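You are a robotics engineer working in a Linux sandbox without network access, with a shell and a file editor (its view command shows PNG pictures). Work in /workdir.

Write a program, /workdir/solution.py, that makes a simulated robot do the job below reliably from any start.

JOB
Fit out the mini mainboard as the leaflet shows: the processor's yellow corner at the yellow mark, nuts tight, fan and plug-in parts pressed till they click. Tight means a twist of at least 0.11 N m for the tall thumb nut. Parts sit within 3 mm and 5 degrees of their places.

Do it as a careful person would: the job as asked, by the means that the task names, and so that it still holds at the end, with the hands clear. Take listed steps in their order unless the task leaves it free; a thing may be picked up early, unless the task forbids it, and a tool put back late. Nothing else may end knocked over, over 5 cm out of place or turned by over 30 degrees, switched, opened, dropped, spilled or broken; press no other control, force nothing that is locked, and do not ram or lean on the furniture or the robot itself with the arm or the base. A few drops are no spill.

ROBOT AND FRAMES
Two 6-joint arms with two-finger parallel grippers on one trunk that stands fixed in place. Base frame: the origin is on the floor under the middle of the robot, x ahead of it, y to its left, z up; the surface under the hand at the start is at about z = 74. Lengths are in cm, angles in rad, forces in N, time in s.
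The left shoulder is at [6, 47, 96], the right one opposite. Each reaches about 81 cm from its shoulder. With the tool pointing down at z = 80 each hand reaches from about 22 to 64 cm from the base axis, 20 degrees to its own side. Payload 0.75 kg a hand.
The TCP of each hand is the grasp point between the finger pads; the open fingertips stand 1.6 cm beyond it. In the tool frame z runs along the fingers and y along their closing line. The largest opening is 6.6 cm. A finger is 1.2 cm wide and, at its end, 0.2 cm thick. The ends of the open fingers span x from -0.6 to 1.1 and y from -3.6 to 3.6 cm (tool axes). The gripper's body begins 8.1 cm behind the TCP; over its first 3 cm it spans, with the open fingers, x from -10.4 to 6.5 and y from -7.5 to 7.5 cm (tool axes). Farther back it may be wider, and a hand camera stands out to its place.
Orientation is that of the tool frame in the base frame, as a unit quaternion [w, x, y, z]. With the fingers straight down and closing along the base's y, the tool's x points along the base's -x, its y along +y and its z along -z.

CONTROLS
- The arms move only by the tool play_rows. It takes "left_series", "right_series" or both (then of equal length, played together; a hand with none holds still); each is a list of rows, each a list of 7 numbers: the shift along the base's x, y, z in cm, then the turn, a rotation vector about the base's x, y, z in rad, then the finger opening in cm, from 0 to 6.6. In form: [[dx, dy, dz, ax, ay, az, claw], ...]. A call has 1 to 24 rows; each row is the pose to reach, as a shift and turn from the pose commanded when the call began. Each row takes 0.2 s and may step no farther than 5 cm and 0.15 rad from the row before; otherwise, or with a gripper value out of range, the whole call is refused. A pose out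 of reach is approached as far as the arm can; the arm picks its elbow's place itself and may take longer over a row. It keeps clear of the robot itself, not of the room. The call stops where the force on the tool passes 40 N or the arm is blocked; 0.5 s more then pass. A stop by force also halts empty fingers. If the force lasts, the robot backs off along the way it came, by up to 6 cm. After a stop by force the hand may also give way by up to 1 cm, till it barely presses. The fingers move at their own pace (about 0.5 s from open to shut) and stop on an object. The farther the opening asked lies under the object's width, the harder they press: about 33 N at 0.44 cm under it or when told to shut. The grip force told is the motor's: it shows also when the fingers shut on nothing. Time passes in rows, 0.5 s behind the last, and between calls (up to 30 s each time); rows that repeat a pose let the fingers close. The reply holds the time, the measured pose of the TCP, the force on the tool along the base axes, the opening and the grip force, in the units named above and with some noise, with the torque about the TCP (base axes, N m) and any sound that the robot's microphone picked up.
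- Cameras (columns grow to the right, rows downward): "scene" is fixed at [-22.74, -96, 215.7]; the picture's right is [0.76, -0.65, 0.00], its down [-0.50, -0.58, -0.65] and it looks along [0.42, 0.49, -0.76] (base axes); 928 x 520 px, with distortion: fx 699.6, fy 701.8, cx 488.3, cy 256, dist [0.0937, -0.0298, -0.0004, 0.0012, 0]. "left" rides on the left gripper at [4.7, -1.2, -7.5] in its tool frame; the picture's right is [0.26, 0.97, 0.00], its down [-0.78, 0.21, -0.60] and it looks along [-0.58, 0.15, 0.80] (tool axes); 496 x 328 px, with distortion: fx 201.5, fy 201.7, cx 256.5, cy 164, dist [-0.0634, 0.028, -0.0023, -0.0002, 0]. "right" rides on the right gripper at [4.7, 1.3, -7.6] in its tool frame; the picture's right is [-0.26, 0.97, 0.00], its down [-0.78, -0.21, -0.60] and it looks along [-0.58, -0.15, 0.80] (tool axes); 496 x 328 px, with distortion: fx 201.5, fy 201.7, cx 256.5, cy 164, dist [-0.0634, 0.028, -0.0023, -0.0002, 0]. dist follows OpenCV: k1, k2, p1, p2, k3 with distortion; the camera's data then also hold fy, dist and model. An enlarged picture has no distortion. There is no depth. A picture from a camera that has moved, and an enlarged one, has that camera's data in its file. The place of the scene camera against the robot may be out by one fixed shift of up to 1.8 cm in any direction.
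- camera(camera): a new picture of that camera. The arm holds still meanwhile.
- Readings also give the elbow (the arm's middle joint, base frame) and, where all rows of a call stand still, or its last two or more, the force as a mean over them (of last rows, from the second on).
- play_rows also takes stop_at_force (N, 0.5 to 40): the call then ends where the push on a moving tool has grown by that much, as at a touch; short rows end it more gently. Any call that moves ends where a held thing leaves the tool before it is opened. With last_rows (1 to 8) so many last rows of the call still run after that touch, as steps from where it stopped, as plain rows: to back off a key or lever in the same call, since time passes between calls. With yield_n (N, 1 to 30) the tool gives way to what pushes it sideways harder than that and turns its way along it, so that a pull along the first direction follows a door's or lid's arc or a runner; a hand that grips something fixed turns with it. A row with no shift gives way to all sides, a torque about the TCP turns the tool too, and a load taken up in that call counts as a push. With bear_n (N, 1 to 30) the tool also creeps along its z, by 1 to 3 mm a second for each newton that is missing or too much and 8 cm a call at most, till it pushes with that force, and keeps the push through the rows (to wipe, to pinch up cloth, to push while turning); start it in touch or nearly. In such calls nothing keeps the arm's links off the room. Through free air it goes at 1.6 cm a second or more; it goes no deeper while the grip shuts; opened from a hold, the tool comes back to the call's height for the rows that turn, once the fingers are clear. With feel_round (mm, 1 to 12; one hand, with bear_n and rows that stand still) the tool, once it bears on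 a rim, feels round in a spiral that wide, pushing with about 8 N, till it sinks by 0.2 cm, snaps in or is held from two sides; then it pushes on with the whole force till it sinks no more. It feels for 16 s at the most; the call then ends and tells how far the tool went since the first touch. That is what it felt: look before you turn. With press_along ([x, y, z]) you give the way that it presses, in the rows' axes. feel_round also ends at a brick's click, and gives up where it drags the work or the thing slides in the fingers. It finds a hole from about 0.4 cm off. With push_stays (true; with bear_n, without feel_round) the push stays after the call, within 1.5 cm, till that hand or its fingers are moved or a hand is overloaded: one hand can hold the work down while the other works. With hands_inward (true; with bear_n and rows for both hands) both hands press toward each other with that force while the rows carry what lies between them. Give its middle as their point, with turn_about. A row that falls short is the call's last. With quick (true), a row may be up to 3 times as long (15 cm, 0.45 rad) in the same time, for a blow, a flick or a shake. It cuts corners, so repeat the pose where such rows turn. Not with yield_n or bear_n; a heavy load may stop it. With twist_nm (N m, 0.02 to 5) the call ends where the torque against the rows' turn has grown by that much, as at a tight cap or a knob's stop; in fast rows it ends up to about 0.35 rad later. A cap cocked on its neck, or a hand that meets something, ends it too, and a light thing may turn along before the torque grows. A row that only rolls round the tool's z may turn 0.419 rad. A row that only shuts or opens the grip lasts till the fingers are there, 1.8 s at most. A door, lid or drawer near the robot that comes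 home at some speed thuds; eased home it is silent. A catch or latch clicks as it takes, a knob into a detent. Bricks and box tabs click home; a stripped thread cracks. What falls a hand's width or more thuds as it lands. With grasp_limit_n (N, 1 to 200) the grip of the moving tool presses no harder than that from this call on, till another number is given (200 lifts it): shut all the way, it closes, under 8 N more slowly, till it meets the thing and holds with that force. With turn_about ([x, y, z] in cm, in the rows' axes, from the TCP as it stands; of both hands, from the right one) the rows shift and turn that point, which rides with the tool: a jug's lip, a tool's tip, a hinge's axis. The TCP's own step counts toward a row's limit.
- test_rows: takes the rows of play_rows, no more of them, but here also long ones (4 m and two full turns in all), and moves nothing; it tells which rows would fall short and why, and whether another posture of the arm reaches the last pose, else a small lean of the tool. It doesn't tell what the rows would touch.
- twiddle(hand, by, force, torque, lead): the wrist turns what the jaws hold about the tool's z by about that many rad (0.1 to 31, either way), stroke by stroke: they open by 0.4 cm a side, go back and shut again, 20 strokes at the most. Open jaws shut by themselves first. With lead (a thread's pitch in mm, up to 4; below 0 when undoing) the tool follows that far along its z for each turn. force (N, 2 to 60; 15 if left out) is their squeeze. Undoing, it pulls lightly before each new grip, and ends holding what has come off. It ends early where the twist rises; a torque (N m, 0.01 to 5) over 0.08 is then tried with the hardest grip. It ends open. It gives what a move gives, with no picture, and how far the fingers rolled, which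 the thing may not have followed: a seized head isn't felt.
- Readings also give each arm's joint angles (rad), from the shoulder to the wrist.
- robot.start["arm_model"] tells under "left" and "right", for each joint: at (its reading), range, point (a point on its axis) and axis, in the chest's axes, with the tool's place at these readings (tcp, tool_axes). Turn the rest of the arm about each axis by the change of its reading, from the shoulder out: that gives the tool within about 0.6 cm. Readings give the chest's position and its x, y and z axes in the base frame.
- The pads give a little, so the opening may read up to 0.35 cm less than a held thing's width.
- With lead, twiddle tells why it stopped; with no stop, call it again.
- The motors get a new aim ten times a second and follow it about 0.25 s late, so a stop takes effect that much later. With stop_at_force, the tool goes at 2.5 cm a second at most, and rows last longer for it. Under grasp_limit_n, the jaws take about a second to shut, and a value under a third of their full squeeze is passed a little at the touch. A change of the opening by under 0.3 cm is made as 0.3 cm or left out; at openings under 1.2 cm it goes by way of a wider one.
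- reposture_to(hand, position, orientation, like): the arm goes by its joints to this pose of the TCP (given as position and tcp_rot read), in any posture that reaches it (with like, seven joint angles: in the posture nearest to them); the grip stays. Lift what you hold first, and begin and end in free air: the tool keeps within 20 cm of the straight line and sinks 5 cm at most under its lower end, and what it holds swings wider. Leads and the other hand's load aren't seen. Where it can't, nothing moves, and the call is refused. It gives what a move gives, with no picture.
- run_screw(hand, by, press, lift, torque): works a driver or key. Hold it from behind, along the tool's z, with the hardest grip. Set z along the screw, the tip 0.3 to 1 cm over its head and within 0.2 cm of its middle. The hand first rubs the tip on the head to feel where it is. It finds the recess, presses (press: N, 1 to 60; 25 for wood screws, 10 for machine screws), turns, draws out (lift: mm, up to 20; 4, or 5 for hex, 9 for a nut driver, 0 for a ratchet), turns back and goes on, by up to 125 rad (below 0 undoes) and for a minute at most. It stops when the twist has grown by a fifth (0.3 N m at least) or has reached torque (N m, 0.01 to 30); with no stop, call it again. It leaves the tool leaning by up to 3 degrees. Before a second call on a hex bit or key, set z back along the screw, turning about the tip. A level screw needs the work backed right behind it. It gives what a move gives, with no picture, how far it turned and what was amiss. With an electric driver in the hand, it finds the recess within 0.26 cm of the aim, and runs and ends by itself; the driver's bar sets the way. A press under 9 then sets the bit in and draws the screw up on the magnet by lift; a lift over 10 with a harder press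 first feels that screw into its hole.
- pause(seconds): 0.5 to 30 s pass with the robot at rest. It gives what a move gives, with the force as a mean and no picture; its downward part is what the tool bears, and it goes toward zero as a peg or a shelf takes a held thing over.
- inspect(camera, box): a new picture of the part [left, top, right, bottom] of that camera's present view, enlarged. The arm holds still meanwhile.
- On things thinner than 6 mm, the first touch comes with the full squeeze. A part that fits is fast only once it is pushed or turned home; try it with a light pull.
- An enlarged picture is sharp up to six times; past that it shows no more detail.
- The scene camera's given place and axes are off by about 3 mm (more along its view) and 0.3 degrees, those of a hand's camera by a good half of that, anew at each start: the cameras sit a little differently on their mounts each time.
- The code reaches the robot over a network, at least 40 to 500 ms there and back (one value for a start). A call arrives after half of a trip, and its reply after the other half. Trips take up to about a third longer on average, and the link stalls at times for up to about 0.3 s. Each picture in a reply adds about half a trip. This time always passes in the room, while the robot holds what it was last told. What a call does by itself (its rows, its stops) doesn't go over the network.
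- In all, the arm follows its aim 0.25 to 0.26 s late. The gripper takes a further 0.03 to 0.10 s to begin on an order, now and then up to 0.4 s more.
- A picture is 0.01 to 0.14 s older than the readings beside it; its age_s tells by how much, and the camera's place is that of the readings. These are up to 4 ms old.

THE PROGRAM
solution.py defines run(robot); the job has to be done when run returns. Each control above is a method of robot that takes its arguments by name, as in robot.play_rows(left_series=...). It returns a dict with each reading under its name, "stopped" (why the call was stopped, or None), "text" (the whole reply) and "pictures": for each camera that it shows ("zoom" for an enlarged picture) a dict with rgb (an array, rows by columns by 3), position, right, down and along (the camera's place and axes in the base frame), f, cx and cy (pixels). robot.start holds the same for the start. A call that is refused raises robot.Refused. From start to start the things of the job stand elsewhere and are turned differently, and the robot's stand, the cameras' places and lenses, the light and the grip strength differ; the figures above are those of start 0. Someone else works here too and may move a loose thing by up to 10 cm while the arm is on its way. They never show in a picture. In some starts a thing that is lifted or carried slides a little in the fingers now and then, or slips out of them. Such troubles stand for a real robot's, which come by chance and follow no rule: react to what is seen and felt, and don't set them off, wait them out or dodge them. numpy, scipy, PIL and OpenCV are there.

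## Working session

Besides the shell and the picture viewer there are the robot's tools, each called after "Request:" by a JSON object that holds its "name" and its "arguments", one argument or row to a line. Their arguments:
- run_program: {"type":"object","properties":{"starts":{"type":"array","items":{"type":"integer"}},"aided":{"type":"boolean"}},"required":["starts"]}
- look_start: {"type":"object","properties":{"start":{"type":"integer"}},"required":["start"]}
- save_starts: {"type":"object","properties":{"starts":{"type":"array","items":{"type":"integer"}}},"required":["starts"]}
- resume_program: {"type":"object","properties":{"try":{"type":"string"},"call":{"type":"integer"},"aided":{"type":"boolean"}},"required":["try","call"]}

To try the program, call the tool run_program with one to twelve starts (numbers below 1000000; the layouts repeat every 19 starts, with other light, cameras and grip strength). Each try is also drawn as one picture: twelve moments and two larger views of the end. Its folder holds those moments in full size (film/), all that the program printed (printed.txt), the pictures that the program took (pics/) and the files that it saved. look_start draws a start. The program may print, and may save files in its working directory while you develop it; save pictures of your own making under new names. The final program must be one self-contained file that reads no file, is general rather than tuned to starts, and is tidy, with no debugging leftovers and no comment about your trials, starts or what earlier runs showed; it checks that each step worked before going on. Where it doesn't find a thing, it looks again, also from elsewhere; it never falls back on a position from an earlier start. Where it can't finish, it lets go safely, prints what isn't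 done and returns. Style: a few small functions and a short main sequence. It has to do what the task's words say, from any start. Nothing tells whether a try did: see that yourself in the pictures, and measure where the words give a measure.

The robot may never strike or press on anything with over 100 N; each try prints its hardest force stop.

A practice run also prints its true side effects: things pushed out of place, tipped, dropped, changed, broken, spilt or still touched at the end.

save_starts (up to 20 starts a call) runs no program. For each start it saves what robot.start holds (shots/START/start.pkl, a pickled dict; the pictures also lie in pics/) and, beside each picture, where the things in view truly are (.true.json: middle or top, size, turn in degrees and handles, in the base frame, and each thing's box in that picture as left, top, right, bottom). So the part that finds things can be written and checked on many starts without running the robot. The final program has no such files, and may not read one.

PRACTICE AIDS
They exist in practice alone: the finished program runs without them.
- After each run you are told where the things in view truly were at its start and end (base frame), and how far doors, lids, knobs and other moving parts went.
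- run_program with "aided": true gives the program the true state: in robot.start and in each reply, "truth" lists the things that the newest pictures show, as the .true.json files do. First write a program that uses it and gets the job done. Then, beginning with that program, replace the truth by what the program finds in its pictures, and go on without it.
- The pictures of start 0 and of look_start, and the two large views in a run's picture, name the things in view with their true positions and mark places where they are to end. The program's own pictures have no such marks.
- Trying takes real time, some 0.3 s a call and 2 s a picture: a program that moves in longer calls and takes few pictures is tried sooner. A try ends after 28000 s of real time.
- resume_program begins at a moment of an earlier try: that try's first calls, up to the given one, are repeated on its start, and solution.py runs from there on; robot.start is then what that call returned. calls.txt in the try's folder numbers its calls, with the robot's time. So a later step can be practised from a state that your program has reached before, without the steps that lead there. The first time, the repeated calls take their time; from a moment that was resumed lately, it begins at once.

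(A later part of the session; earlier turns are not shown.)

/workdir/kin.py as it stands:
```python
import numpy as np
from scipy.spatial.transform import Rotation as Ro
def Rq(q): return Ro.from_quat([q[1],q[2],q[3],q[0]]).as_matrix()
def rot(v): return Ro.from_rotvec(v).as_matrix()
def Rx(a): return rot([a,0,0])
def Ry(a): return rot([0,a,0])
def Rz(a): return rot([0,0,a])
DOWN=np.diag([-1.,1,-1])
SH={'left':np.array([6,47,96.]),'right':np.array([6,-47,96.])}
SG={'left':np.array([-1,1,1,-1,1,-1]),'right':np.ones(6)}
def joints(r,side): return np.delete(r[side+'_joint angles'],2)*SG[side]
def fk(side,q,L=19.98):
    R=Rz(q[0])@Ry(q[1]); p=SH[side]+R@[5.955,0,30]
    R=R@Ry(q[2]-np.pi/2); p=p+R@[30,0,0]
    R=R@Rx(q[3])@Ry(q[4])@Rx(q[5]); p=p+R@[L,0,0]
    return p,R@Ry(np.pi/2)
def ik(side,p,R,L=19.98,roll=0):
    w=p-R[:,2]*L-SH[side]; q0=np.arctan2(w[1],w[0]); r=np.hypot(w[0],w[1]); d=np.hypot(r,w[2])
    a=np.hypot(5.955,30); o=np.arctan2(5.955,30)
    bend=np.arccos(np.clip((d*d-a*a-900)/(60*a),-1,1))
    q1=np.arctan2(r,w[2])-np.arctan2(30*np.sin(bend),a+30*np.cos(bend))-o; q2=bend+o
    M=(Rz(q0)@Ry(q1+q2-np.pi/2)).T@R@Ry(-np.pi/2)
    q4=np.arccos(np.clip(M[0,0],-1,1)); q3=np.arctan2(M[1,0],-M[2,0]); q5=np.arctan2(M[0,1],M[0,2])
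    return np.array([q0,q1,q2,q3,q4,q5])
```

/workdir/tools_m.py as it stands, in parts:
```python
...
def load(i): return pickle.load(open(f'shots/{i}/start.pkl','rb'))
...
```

View /workdir/tmp/a.png

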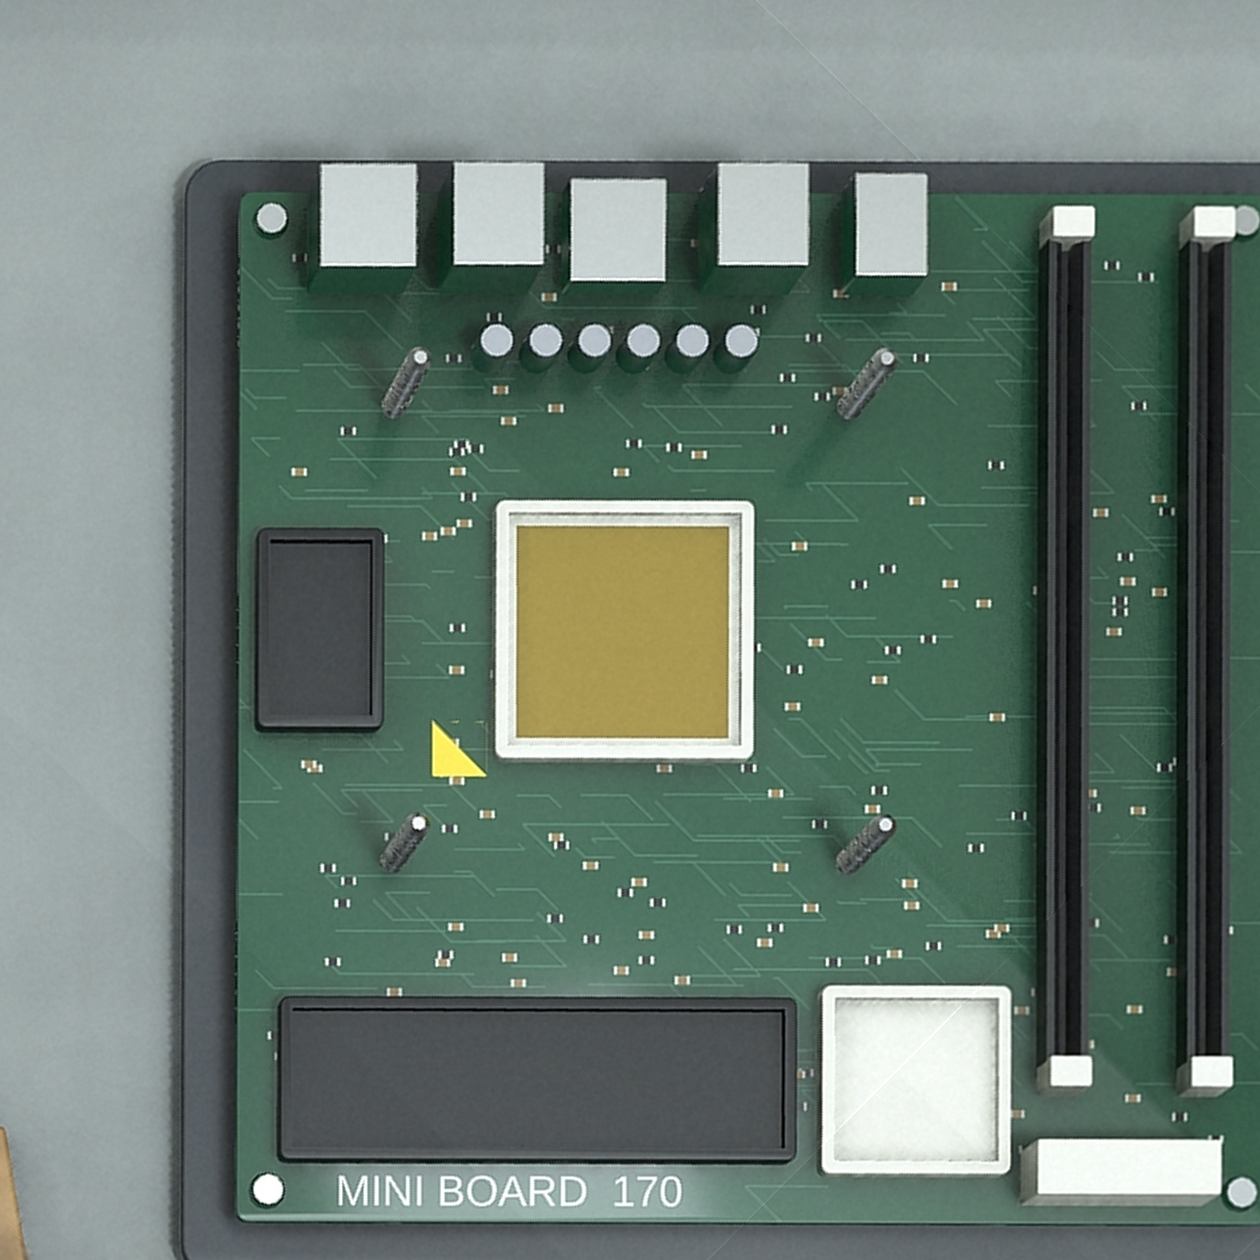

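View /workdir/tmp/b.png

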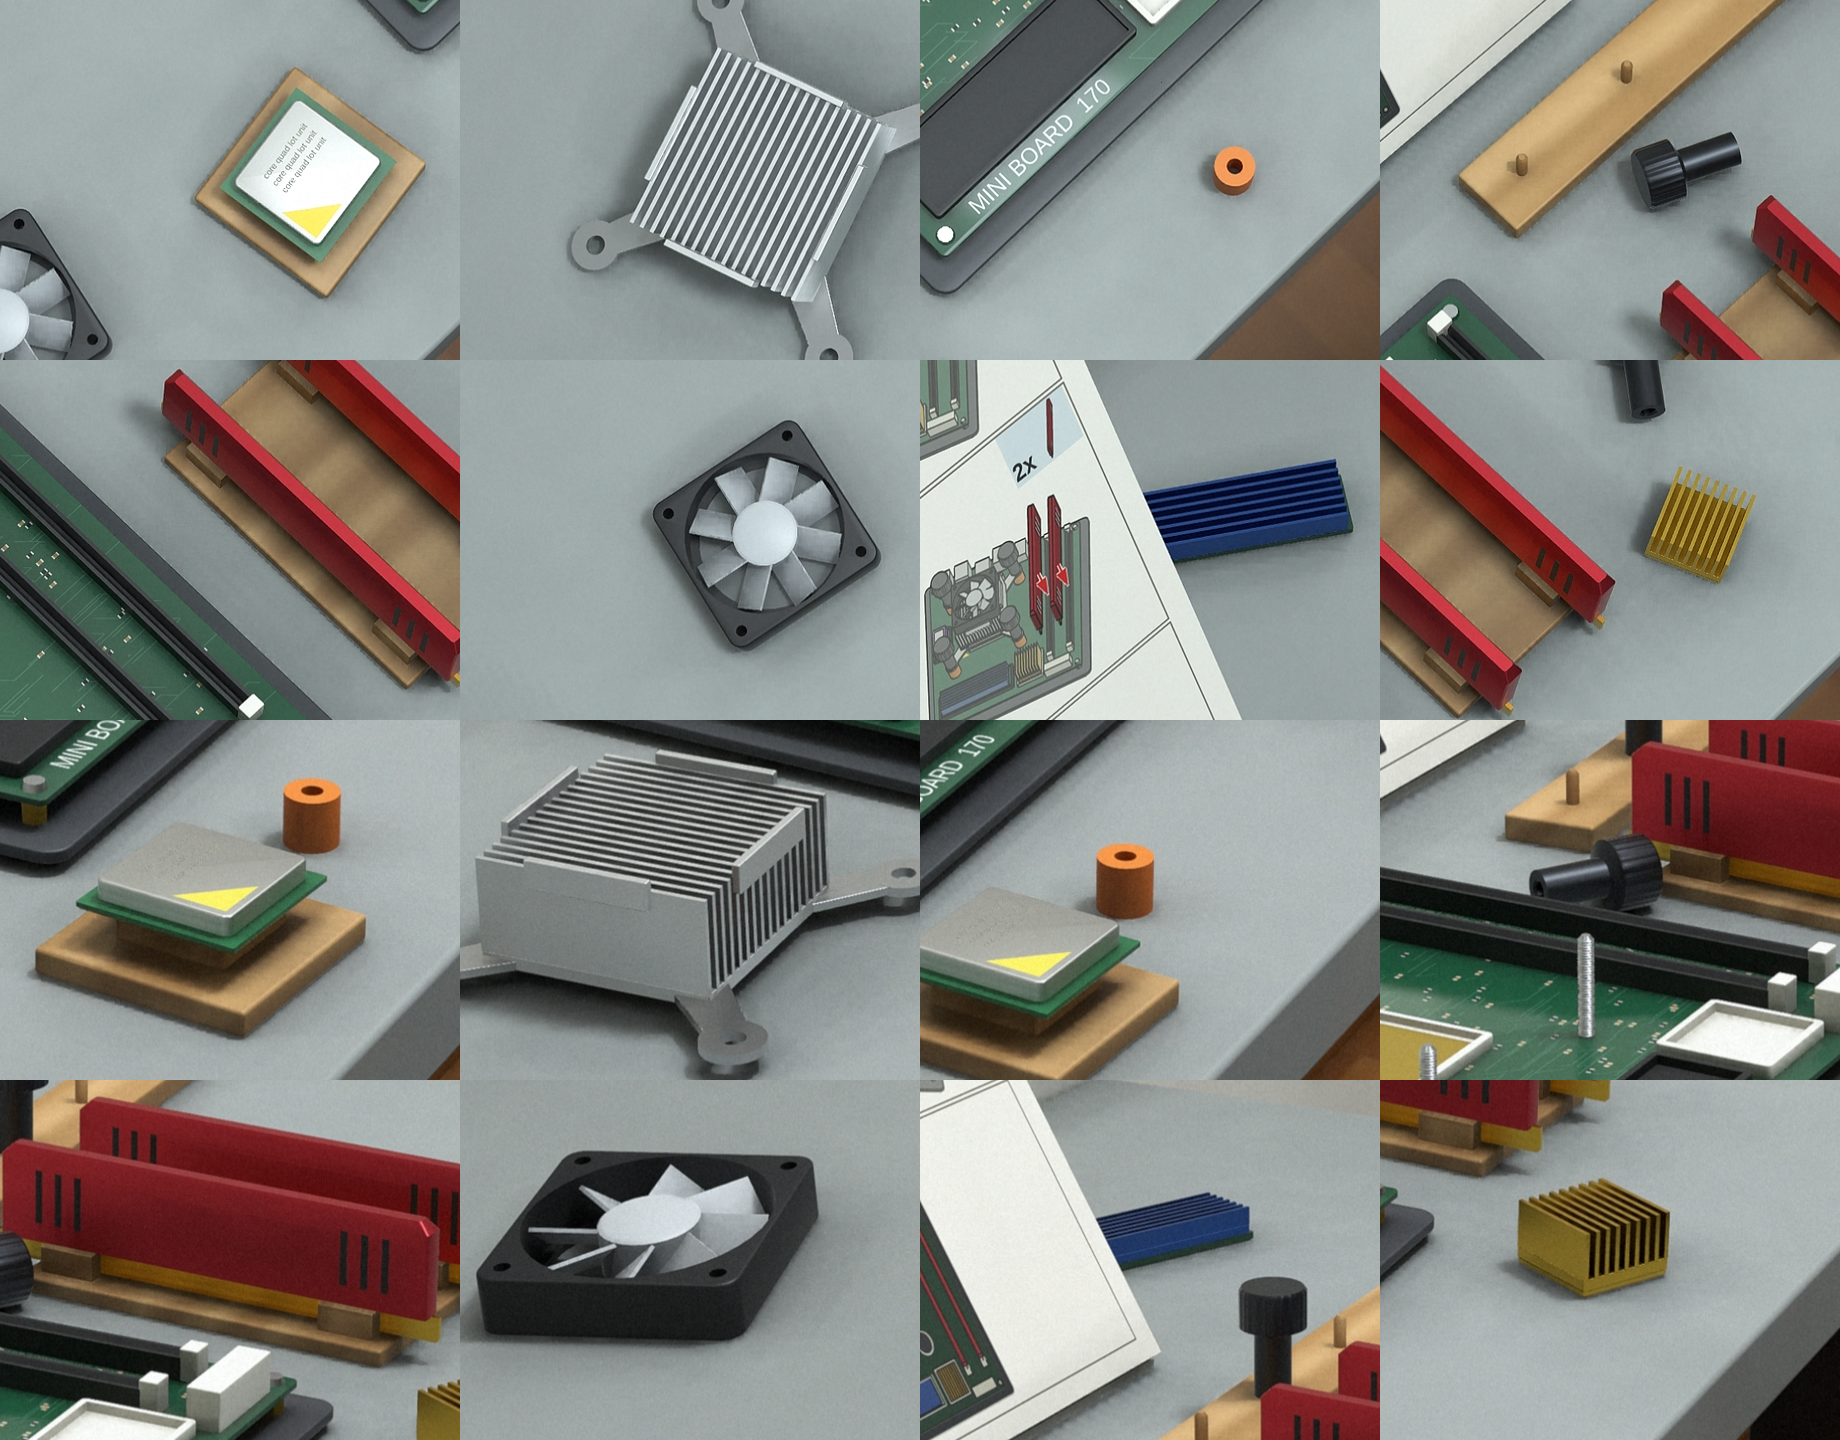

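```bash
cd /workdir
cat > dev.py <<'E'
from kin import *
import cv2,pickle
class Arm:
    def __init__(s,robot,side):
        s.robot,s.side=robot,side; s.r=robot.start
        s.p=np.array(s.r[side+'_position']); s.R=Rq(s.r[side+'_tcp_rot']); s.w=6.6; s.log=[]
    def play(s,poses,w=None,**kw):
        if w is not None: s.w=w
        for i in range(0,len(poses),24):
            ch=poses[i:i+24]
            rows=[[*(p-s.p),*Ro.from_matrix(R@s.R.T).as_rotvec(),s.w] for p,R in ch]
            s.r=s.robot.play_rows(**{s.side+'_series':rows},**kw); s.p,s.R=ch[-1]
            s.log.append((s.p,s.R,{k:v for k,v in s.r.items() if k!='text'}))
            if s.r['stopped']: print('STOP',s.r['stopped'])
        return s.r
    def go(s,p,R=None,w=None,hold=0,step=3,**kw):
        R=s.R if R is None else R
        d=np.array(p)-s.p; a=Ro.from_matrix(R@s.R.T).as_rotvec()
        n=int(max(1,np.ceil(np.linalg.norm(d)/step),np.ceil(np.linalg.norm(a)/.13)))
        P=[(s.p+d*k/n,rot(a*k/n)@s.R) for k in range(1,n+1)]
        return s.play(P+[P[-1]]*hold,w,**kw)
    def goq(s,q,w=None,hold=0):
        return s.play([fk(s.side,q)]*(1+hold),w)
    def q(s): return joints(s.r,s.side)
def tool(yaw,tilt): return Rz(yaw)@Ry(-tilt)@DOWN
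E
cat > solution.py <<'E'
import sys; sys.path.insert(0,'/workdir')
from dev import *
def proj(p,X):
    d=np.array(X)-p['position']; x=d@p['right']/(d@p['along']); y=d@p['down']/(d@p['along']); r=x*x+y*y; k=1+p['dist'][0]*r+p['dist'][1]*r*r
    return np.array([p['cx']+p['f']*x*k,p['cy']+p['f']*y*k])
def run(robot):
    T=robot.start['truth']; B=np.array([t for t in T if 'mainboard' in t['name']][0]['centre']); B[2]=75
    A={s:Arm(robot,s) for s in ('left','right')}; out=[]; rng=np.random.default_rng(1)
    def shot(a,tag,box=None):
        p=robot.inspect(camera=a.side,box=box or [0,0,496,328])['pictures']['zoom']
        out.append(dict(tag=tag,side=a.side,pic=p,r={k:v for k,v in a.r.items() if k!='text'},cmd=(a.p,a.R)))
    for side,sg in (('left',1),('right',-1)):
        A[side].go([30,sg*45,100],DOWN)
    for side,sg in (('left',1),('right',-1)):
        a=A[side]
        a.go([45,sg*28,105],tool(0,.5))
        for w in (6.6,5,3.8,2.6,2,1.2,0.6,0):
            a.go(a.p,w=w,hold=3); shot(a,'finger')
        a.go([35,sg*15,95],DOWN,w=6.6)
        n=0
        while n<16:
            yaw=rng.uniform(-1.5,1.5)-sg*.7; tilt=rng.uniform(-.5,.6); h=rng.uniform(9,25)
            R=tool(yaw,tilt); look=R@np.array([-.45,0,.89])
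            if -look[2]<.45: continue
            cam=B+[*rng.uniform(-4,4,2),0]-look*(h+6); p=cam-R@[4.7,0,-7.5]
            if p[2]<85 or np.linalg.norm(p-20*R[:,2]-SH[side])>59 or (p-R@[10.4,0,8.1])[0]>B[0]+7 or (p-R@[10.4,0,8.1])[2]<86: continue
            a.go(p,R); shot(a,'board'); n+=1
        a.go([30,sg*45,100],DOWN)
    a=A['left']; a.go([42,22,100],DOWN); sc=robot.start['pictures']['scene']
    for yaw in np.radians([-135,-90,-45,0,45,90]):
        a.go(a.p,tool(yaw,0),w=3); u=proj(sc,a.p+[0,0,6]); h=170
        p=robot.inspect(camera='scene',box=[int(u[0]-h),int(max(0,u[1]-h*.56)),int(u[0]+h),int(max(0,u[1]-h*.56)+h*1.12)])['pictures']['zoom']
        out.append(dict(tag='shape',side=a.side,pic=p,r={k:v for k,v in a.r.items() if k!='text'},cmd=(a.p,a.R)))
    pickle.dump((T,out,{s:A[s].log for s in A}),open('data.pkl','wb'))
E
```

```text
(no output)
```

Request:
{"name": "run_program", "arguments": {
  "starts": [9,16],
  "aided": true
}}

```text
start 9: the program ran to its end; ended at 129 s after 117 calls; force stops 0; side effects: none; picture: runs/007_start9/film.png
truly, at the start (base frame, cm): green mainboard middle [47.7, 3.3, 76.0], turned -91.0 degrees; processor middle [36.3, 17.0, 75.7], turned -91.0 degrees; low cooler middle [47.4, 21.5, 75.5], turned -93.0 degrees; orange spacer middle [33.7, 27.1, 74.6], turned -10.0 degrees; orange spacer middle [43.8, 30.2, 74.6], turned 173.0 degrees; orange spacer middle [37.5, 41.2, 74.6], turned 44.0 degrees; orange spacer middle [57.4, 16.0, 74.6], turned -144.0 degrees; tall thumb nut middle [50.1, -11.0, 75.0], turned -54.0 degrees; tall thumb nut middle [56.6, -19.7, 76.4], turned -93.0 degrees; tall thumb nut middle [53.5, -23.8, 75.2], turned 152.0 degrees; tall thumb nut middle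 [64.5, -28.8, 75.0], turned 133.0 degrees; red memory module middle [39.3, -15.1, 76.2], turned -92.0 degrees; red memory module middle [39.2, -19.3, 76.2], turned -92.0 degrees; small fan middle [53.7, 32.8, 74.6], turned -49.0 degrees; blue drive middle [43.3, -30.1, 74.6], turned -107.0 degrees; gold heat sink middle [34.1, 3.1, 74.8], turned 43.0 degrees
truly, at the end (base frame, cm): green mainboard middle [47.7, 3.3, 76.0], turned -91.0 degrees; processor middle [36.3, 17.0, 75.7], turned -91.0 degrees; low cooler middle [47.4, 21.5, 75.5], turned -93.0 degrees; orange spacer middle [33.7, 27.1, 74.6], turned -10.0 degrees; orange spacer middle [43.8, 30.2, 74.6], turned 173.0 degrees; orange spacer middle [37.5, 41.2, 74.6], turned 44.0 degrees; orange spacer middle [57.4, 16.0, 74.6], turned -144.0 degrees; tall thumb nut middle [50.1, -11.0, 75.0], turned -54.0 degrees; tall thumb nut middle [56.6, -19.7, 76.4], turned -93.0 degrees; tall thumb nut middle [53.5, -23.8, 75.2], turned 152.0 degrees; tall thumb nut middle [64.5, -28.8, 75.0], turned 133.0 degrees; red memory module middle [39.3, -15.1, 76.2], turned -92.0 degrees; red memory module middle [39.2, -19.3, 76.2], turned -92.0 degrees; small fan middle [53.7, 32.8, 74.6], turned -49.0 degrees; blue drive middle [43.3, -30.1, 74.6], turned -107.0 degrees; gold heat sink middle [34.1, 3.1, 74.8], turned 43.0 degrees

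start 16: the program ran to its end; ended at 166 s after 117 calls; force stops 0; side effects: none; picture: runs/007_start16/film.png
truly, at the start (base frame, cm): green mainboard middle [42.2, -7.0, 76.0], turned -90.0 degrees; processor middle [34.9, 9.2, 75.7], turned -70.0 degrees; low cooler middle [45.5, 11.5, 75.5], turned -88.0 degrees; orange spacer middle [33.8, 18.7, 74.6], turned 151.0 degrees; orange spacer middle [28.7, 27.1, 74.6], turned -42.0 degrees; orange spacer middle [54.3, 17.6, 74.6], turned 171.0 degrees; orange spacer middle [28.7, 5.1, 74.6], turned 154.0 degrees; tall thumb nut middle [47.6, -20.4, 75.0], turned 11.0 degrees; tall thumb nut middle [48.9, -26.4, 74.9], turned -121.0 degrees; tall thumb nut middle [56.3, -34.9, 75.0], turned -159.0 degrees; tall thumb nut middle [46.1, -33.1, 75.0], turned 50.0 degrees; red memory module middle [34.9, -23.1, 76.2], turned -74.0 degrees; red memory module middle [36.1, -27.1, 76.2], turned -74.0 degrees; small fan middle [45.8, 22.0, 74.6], turned 82.0 degrees; blue drive middle [38.7, -39.1, 74.6], turned -88.0 degrees; gold heat sink middle [29.5, -15.5, 74.8], turned 42.0 degrees
truly, at the end (base frame, cm): green mainboard middle [42.2, -7.0, 76.0], turned -90.0 degrees; processor middle [34.9, 9.2, 75.7], turned -70.0 degrees; low cooler middle [45.5, 11.5, 75.5], turned -88.0 degrees; orange spacer middle [33.8, 18.7, 74.6], turned 151.0 degrees; orange spacer middle [28.7, 27.1, 74.6], turned -42.0 degrees; orange spacer middle [54.3, 17.6, 74.6], turned 171.0 degrees; orange spacer middle [28.7, 5.1, 74.6], turned 154.0 degrees; tall thumb nut middle [47.6, -20.4, 75.0], turned 11.0 degrees; tall thumb nut middle [48.9, -26.4, 74.9], turned -121.0 degrees; tall thumb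 nut middle [56.3, -34.9, 75.0], turned -159.0 degrees; tall thumb nut middle [46.1, -33.1, 75.0], turned 50.0 degrees; red memory module middle [34.9, -23.1, 76.2], turned -74.0 degrees; red memory module middle [36.1, -27.1, 76.2], turned -74.0 degrees; small fan middle [45.8, 22.0, 74.6], turned 82.0 degrees; blue drive middle [38.7, -39.1, 74.6], turned -88.0 degrees; gold heat sink middle [29.5, -15.5, 74.8], turned 42.0 degrees
```

```bash
ls -lt --time-style=full-iso /workdir/runs/007*/calls.txt
```

```text
-rw-r--r-- 1 agent agent 2278 1970-01-01 00:00:00.000000000 +0000 /workdir/runs/007_start16/calls.txt
-rw-r--r-- 1 agent agent 2260 1970-01-01 00:00:00.000000000 +0000 /workdir/runs/007_start9/calls.txt
```

```bash
cd /workdir; python3 -c "
import pickle,cv2,numpy as np
T,out,log=pickle.load(open('runs/007_start9/data.pkl','rb'))
ims=[o['pic']['rgb'][:,200:730] for o in out if o['tag']=='shape']
cv2.imwrite('tmp/a.png',np.vstack([np.hstack(ims[i:i+3]) for i in (0,3)])[...,::-1])
ims=[o['pic']['rgb'] for o in out if o['tag']=='finger'][:8]+[o['pic']['rgb'] for o in out if o['tag']=='board'][:4]
print([o['r']['left_width'] for o in out[:8]],{k:v for k,v in out[0]['pic'].items() if k!='rgb'},ims[0].shape)
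cv2.imwrite('tmp/b.png',np.vstack([np.hstack(ims[i:i+4]) for i in (0,4,8)])[...,::-1])
"
```

```text
[6.59, 5.0, 3.8, 2.6, 1.99, 1.2, 0.61, 0.0] {'position': array([ 37.05,  27.11, 109.41]), 'right': array([-0.2151,  0.9684, -0.1256]), 'down': array([0.4097, 0.2063, 0.8886]), 'along': array([ 0.8866,  0.1396, -0.4411]), 'f': 193.2, 'cx': 252.7, 'cy': 161.1, 'age_s': 0.137} (324, 496, 3)
```

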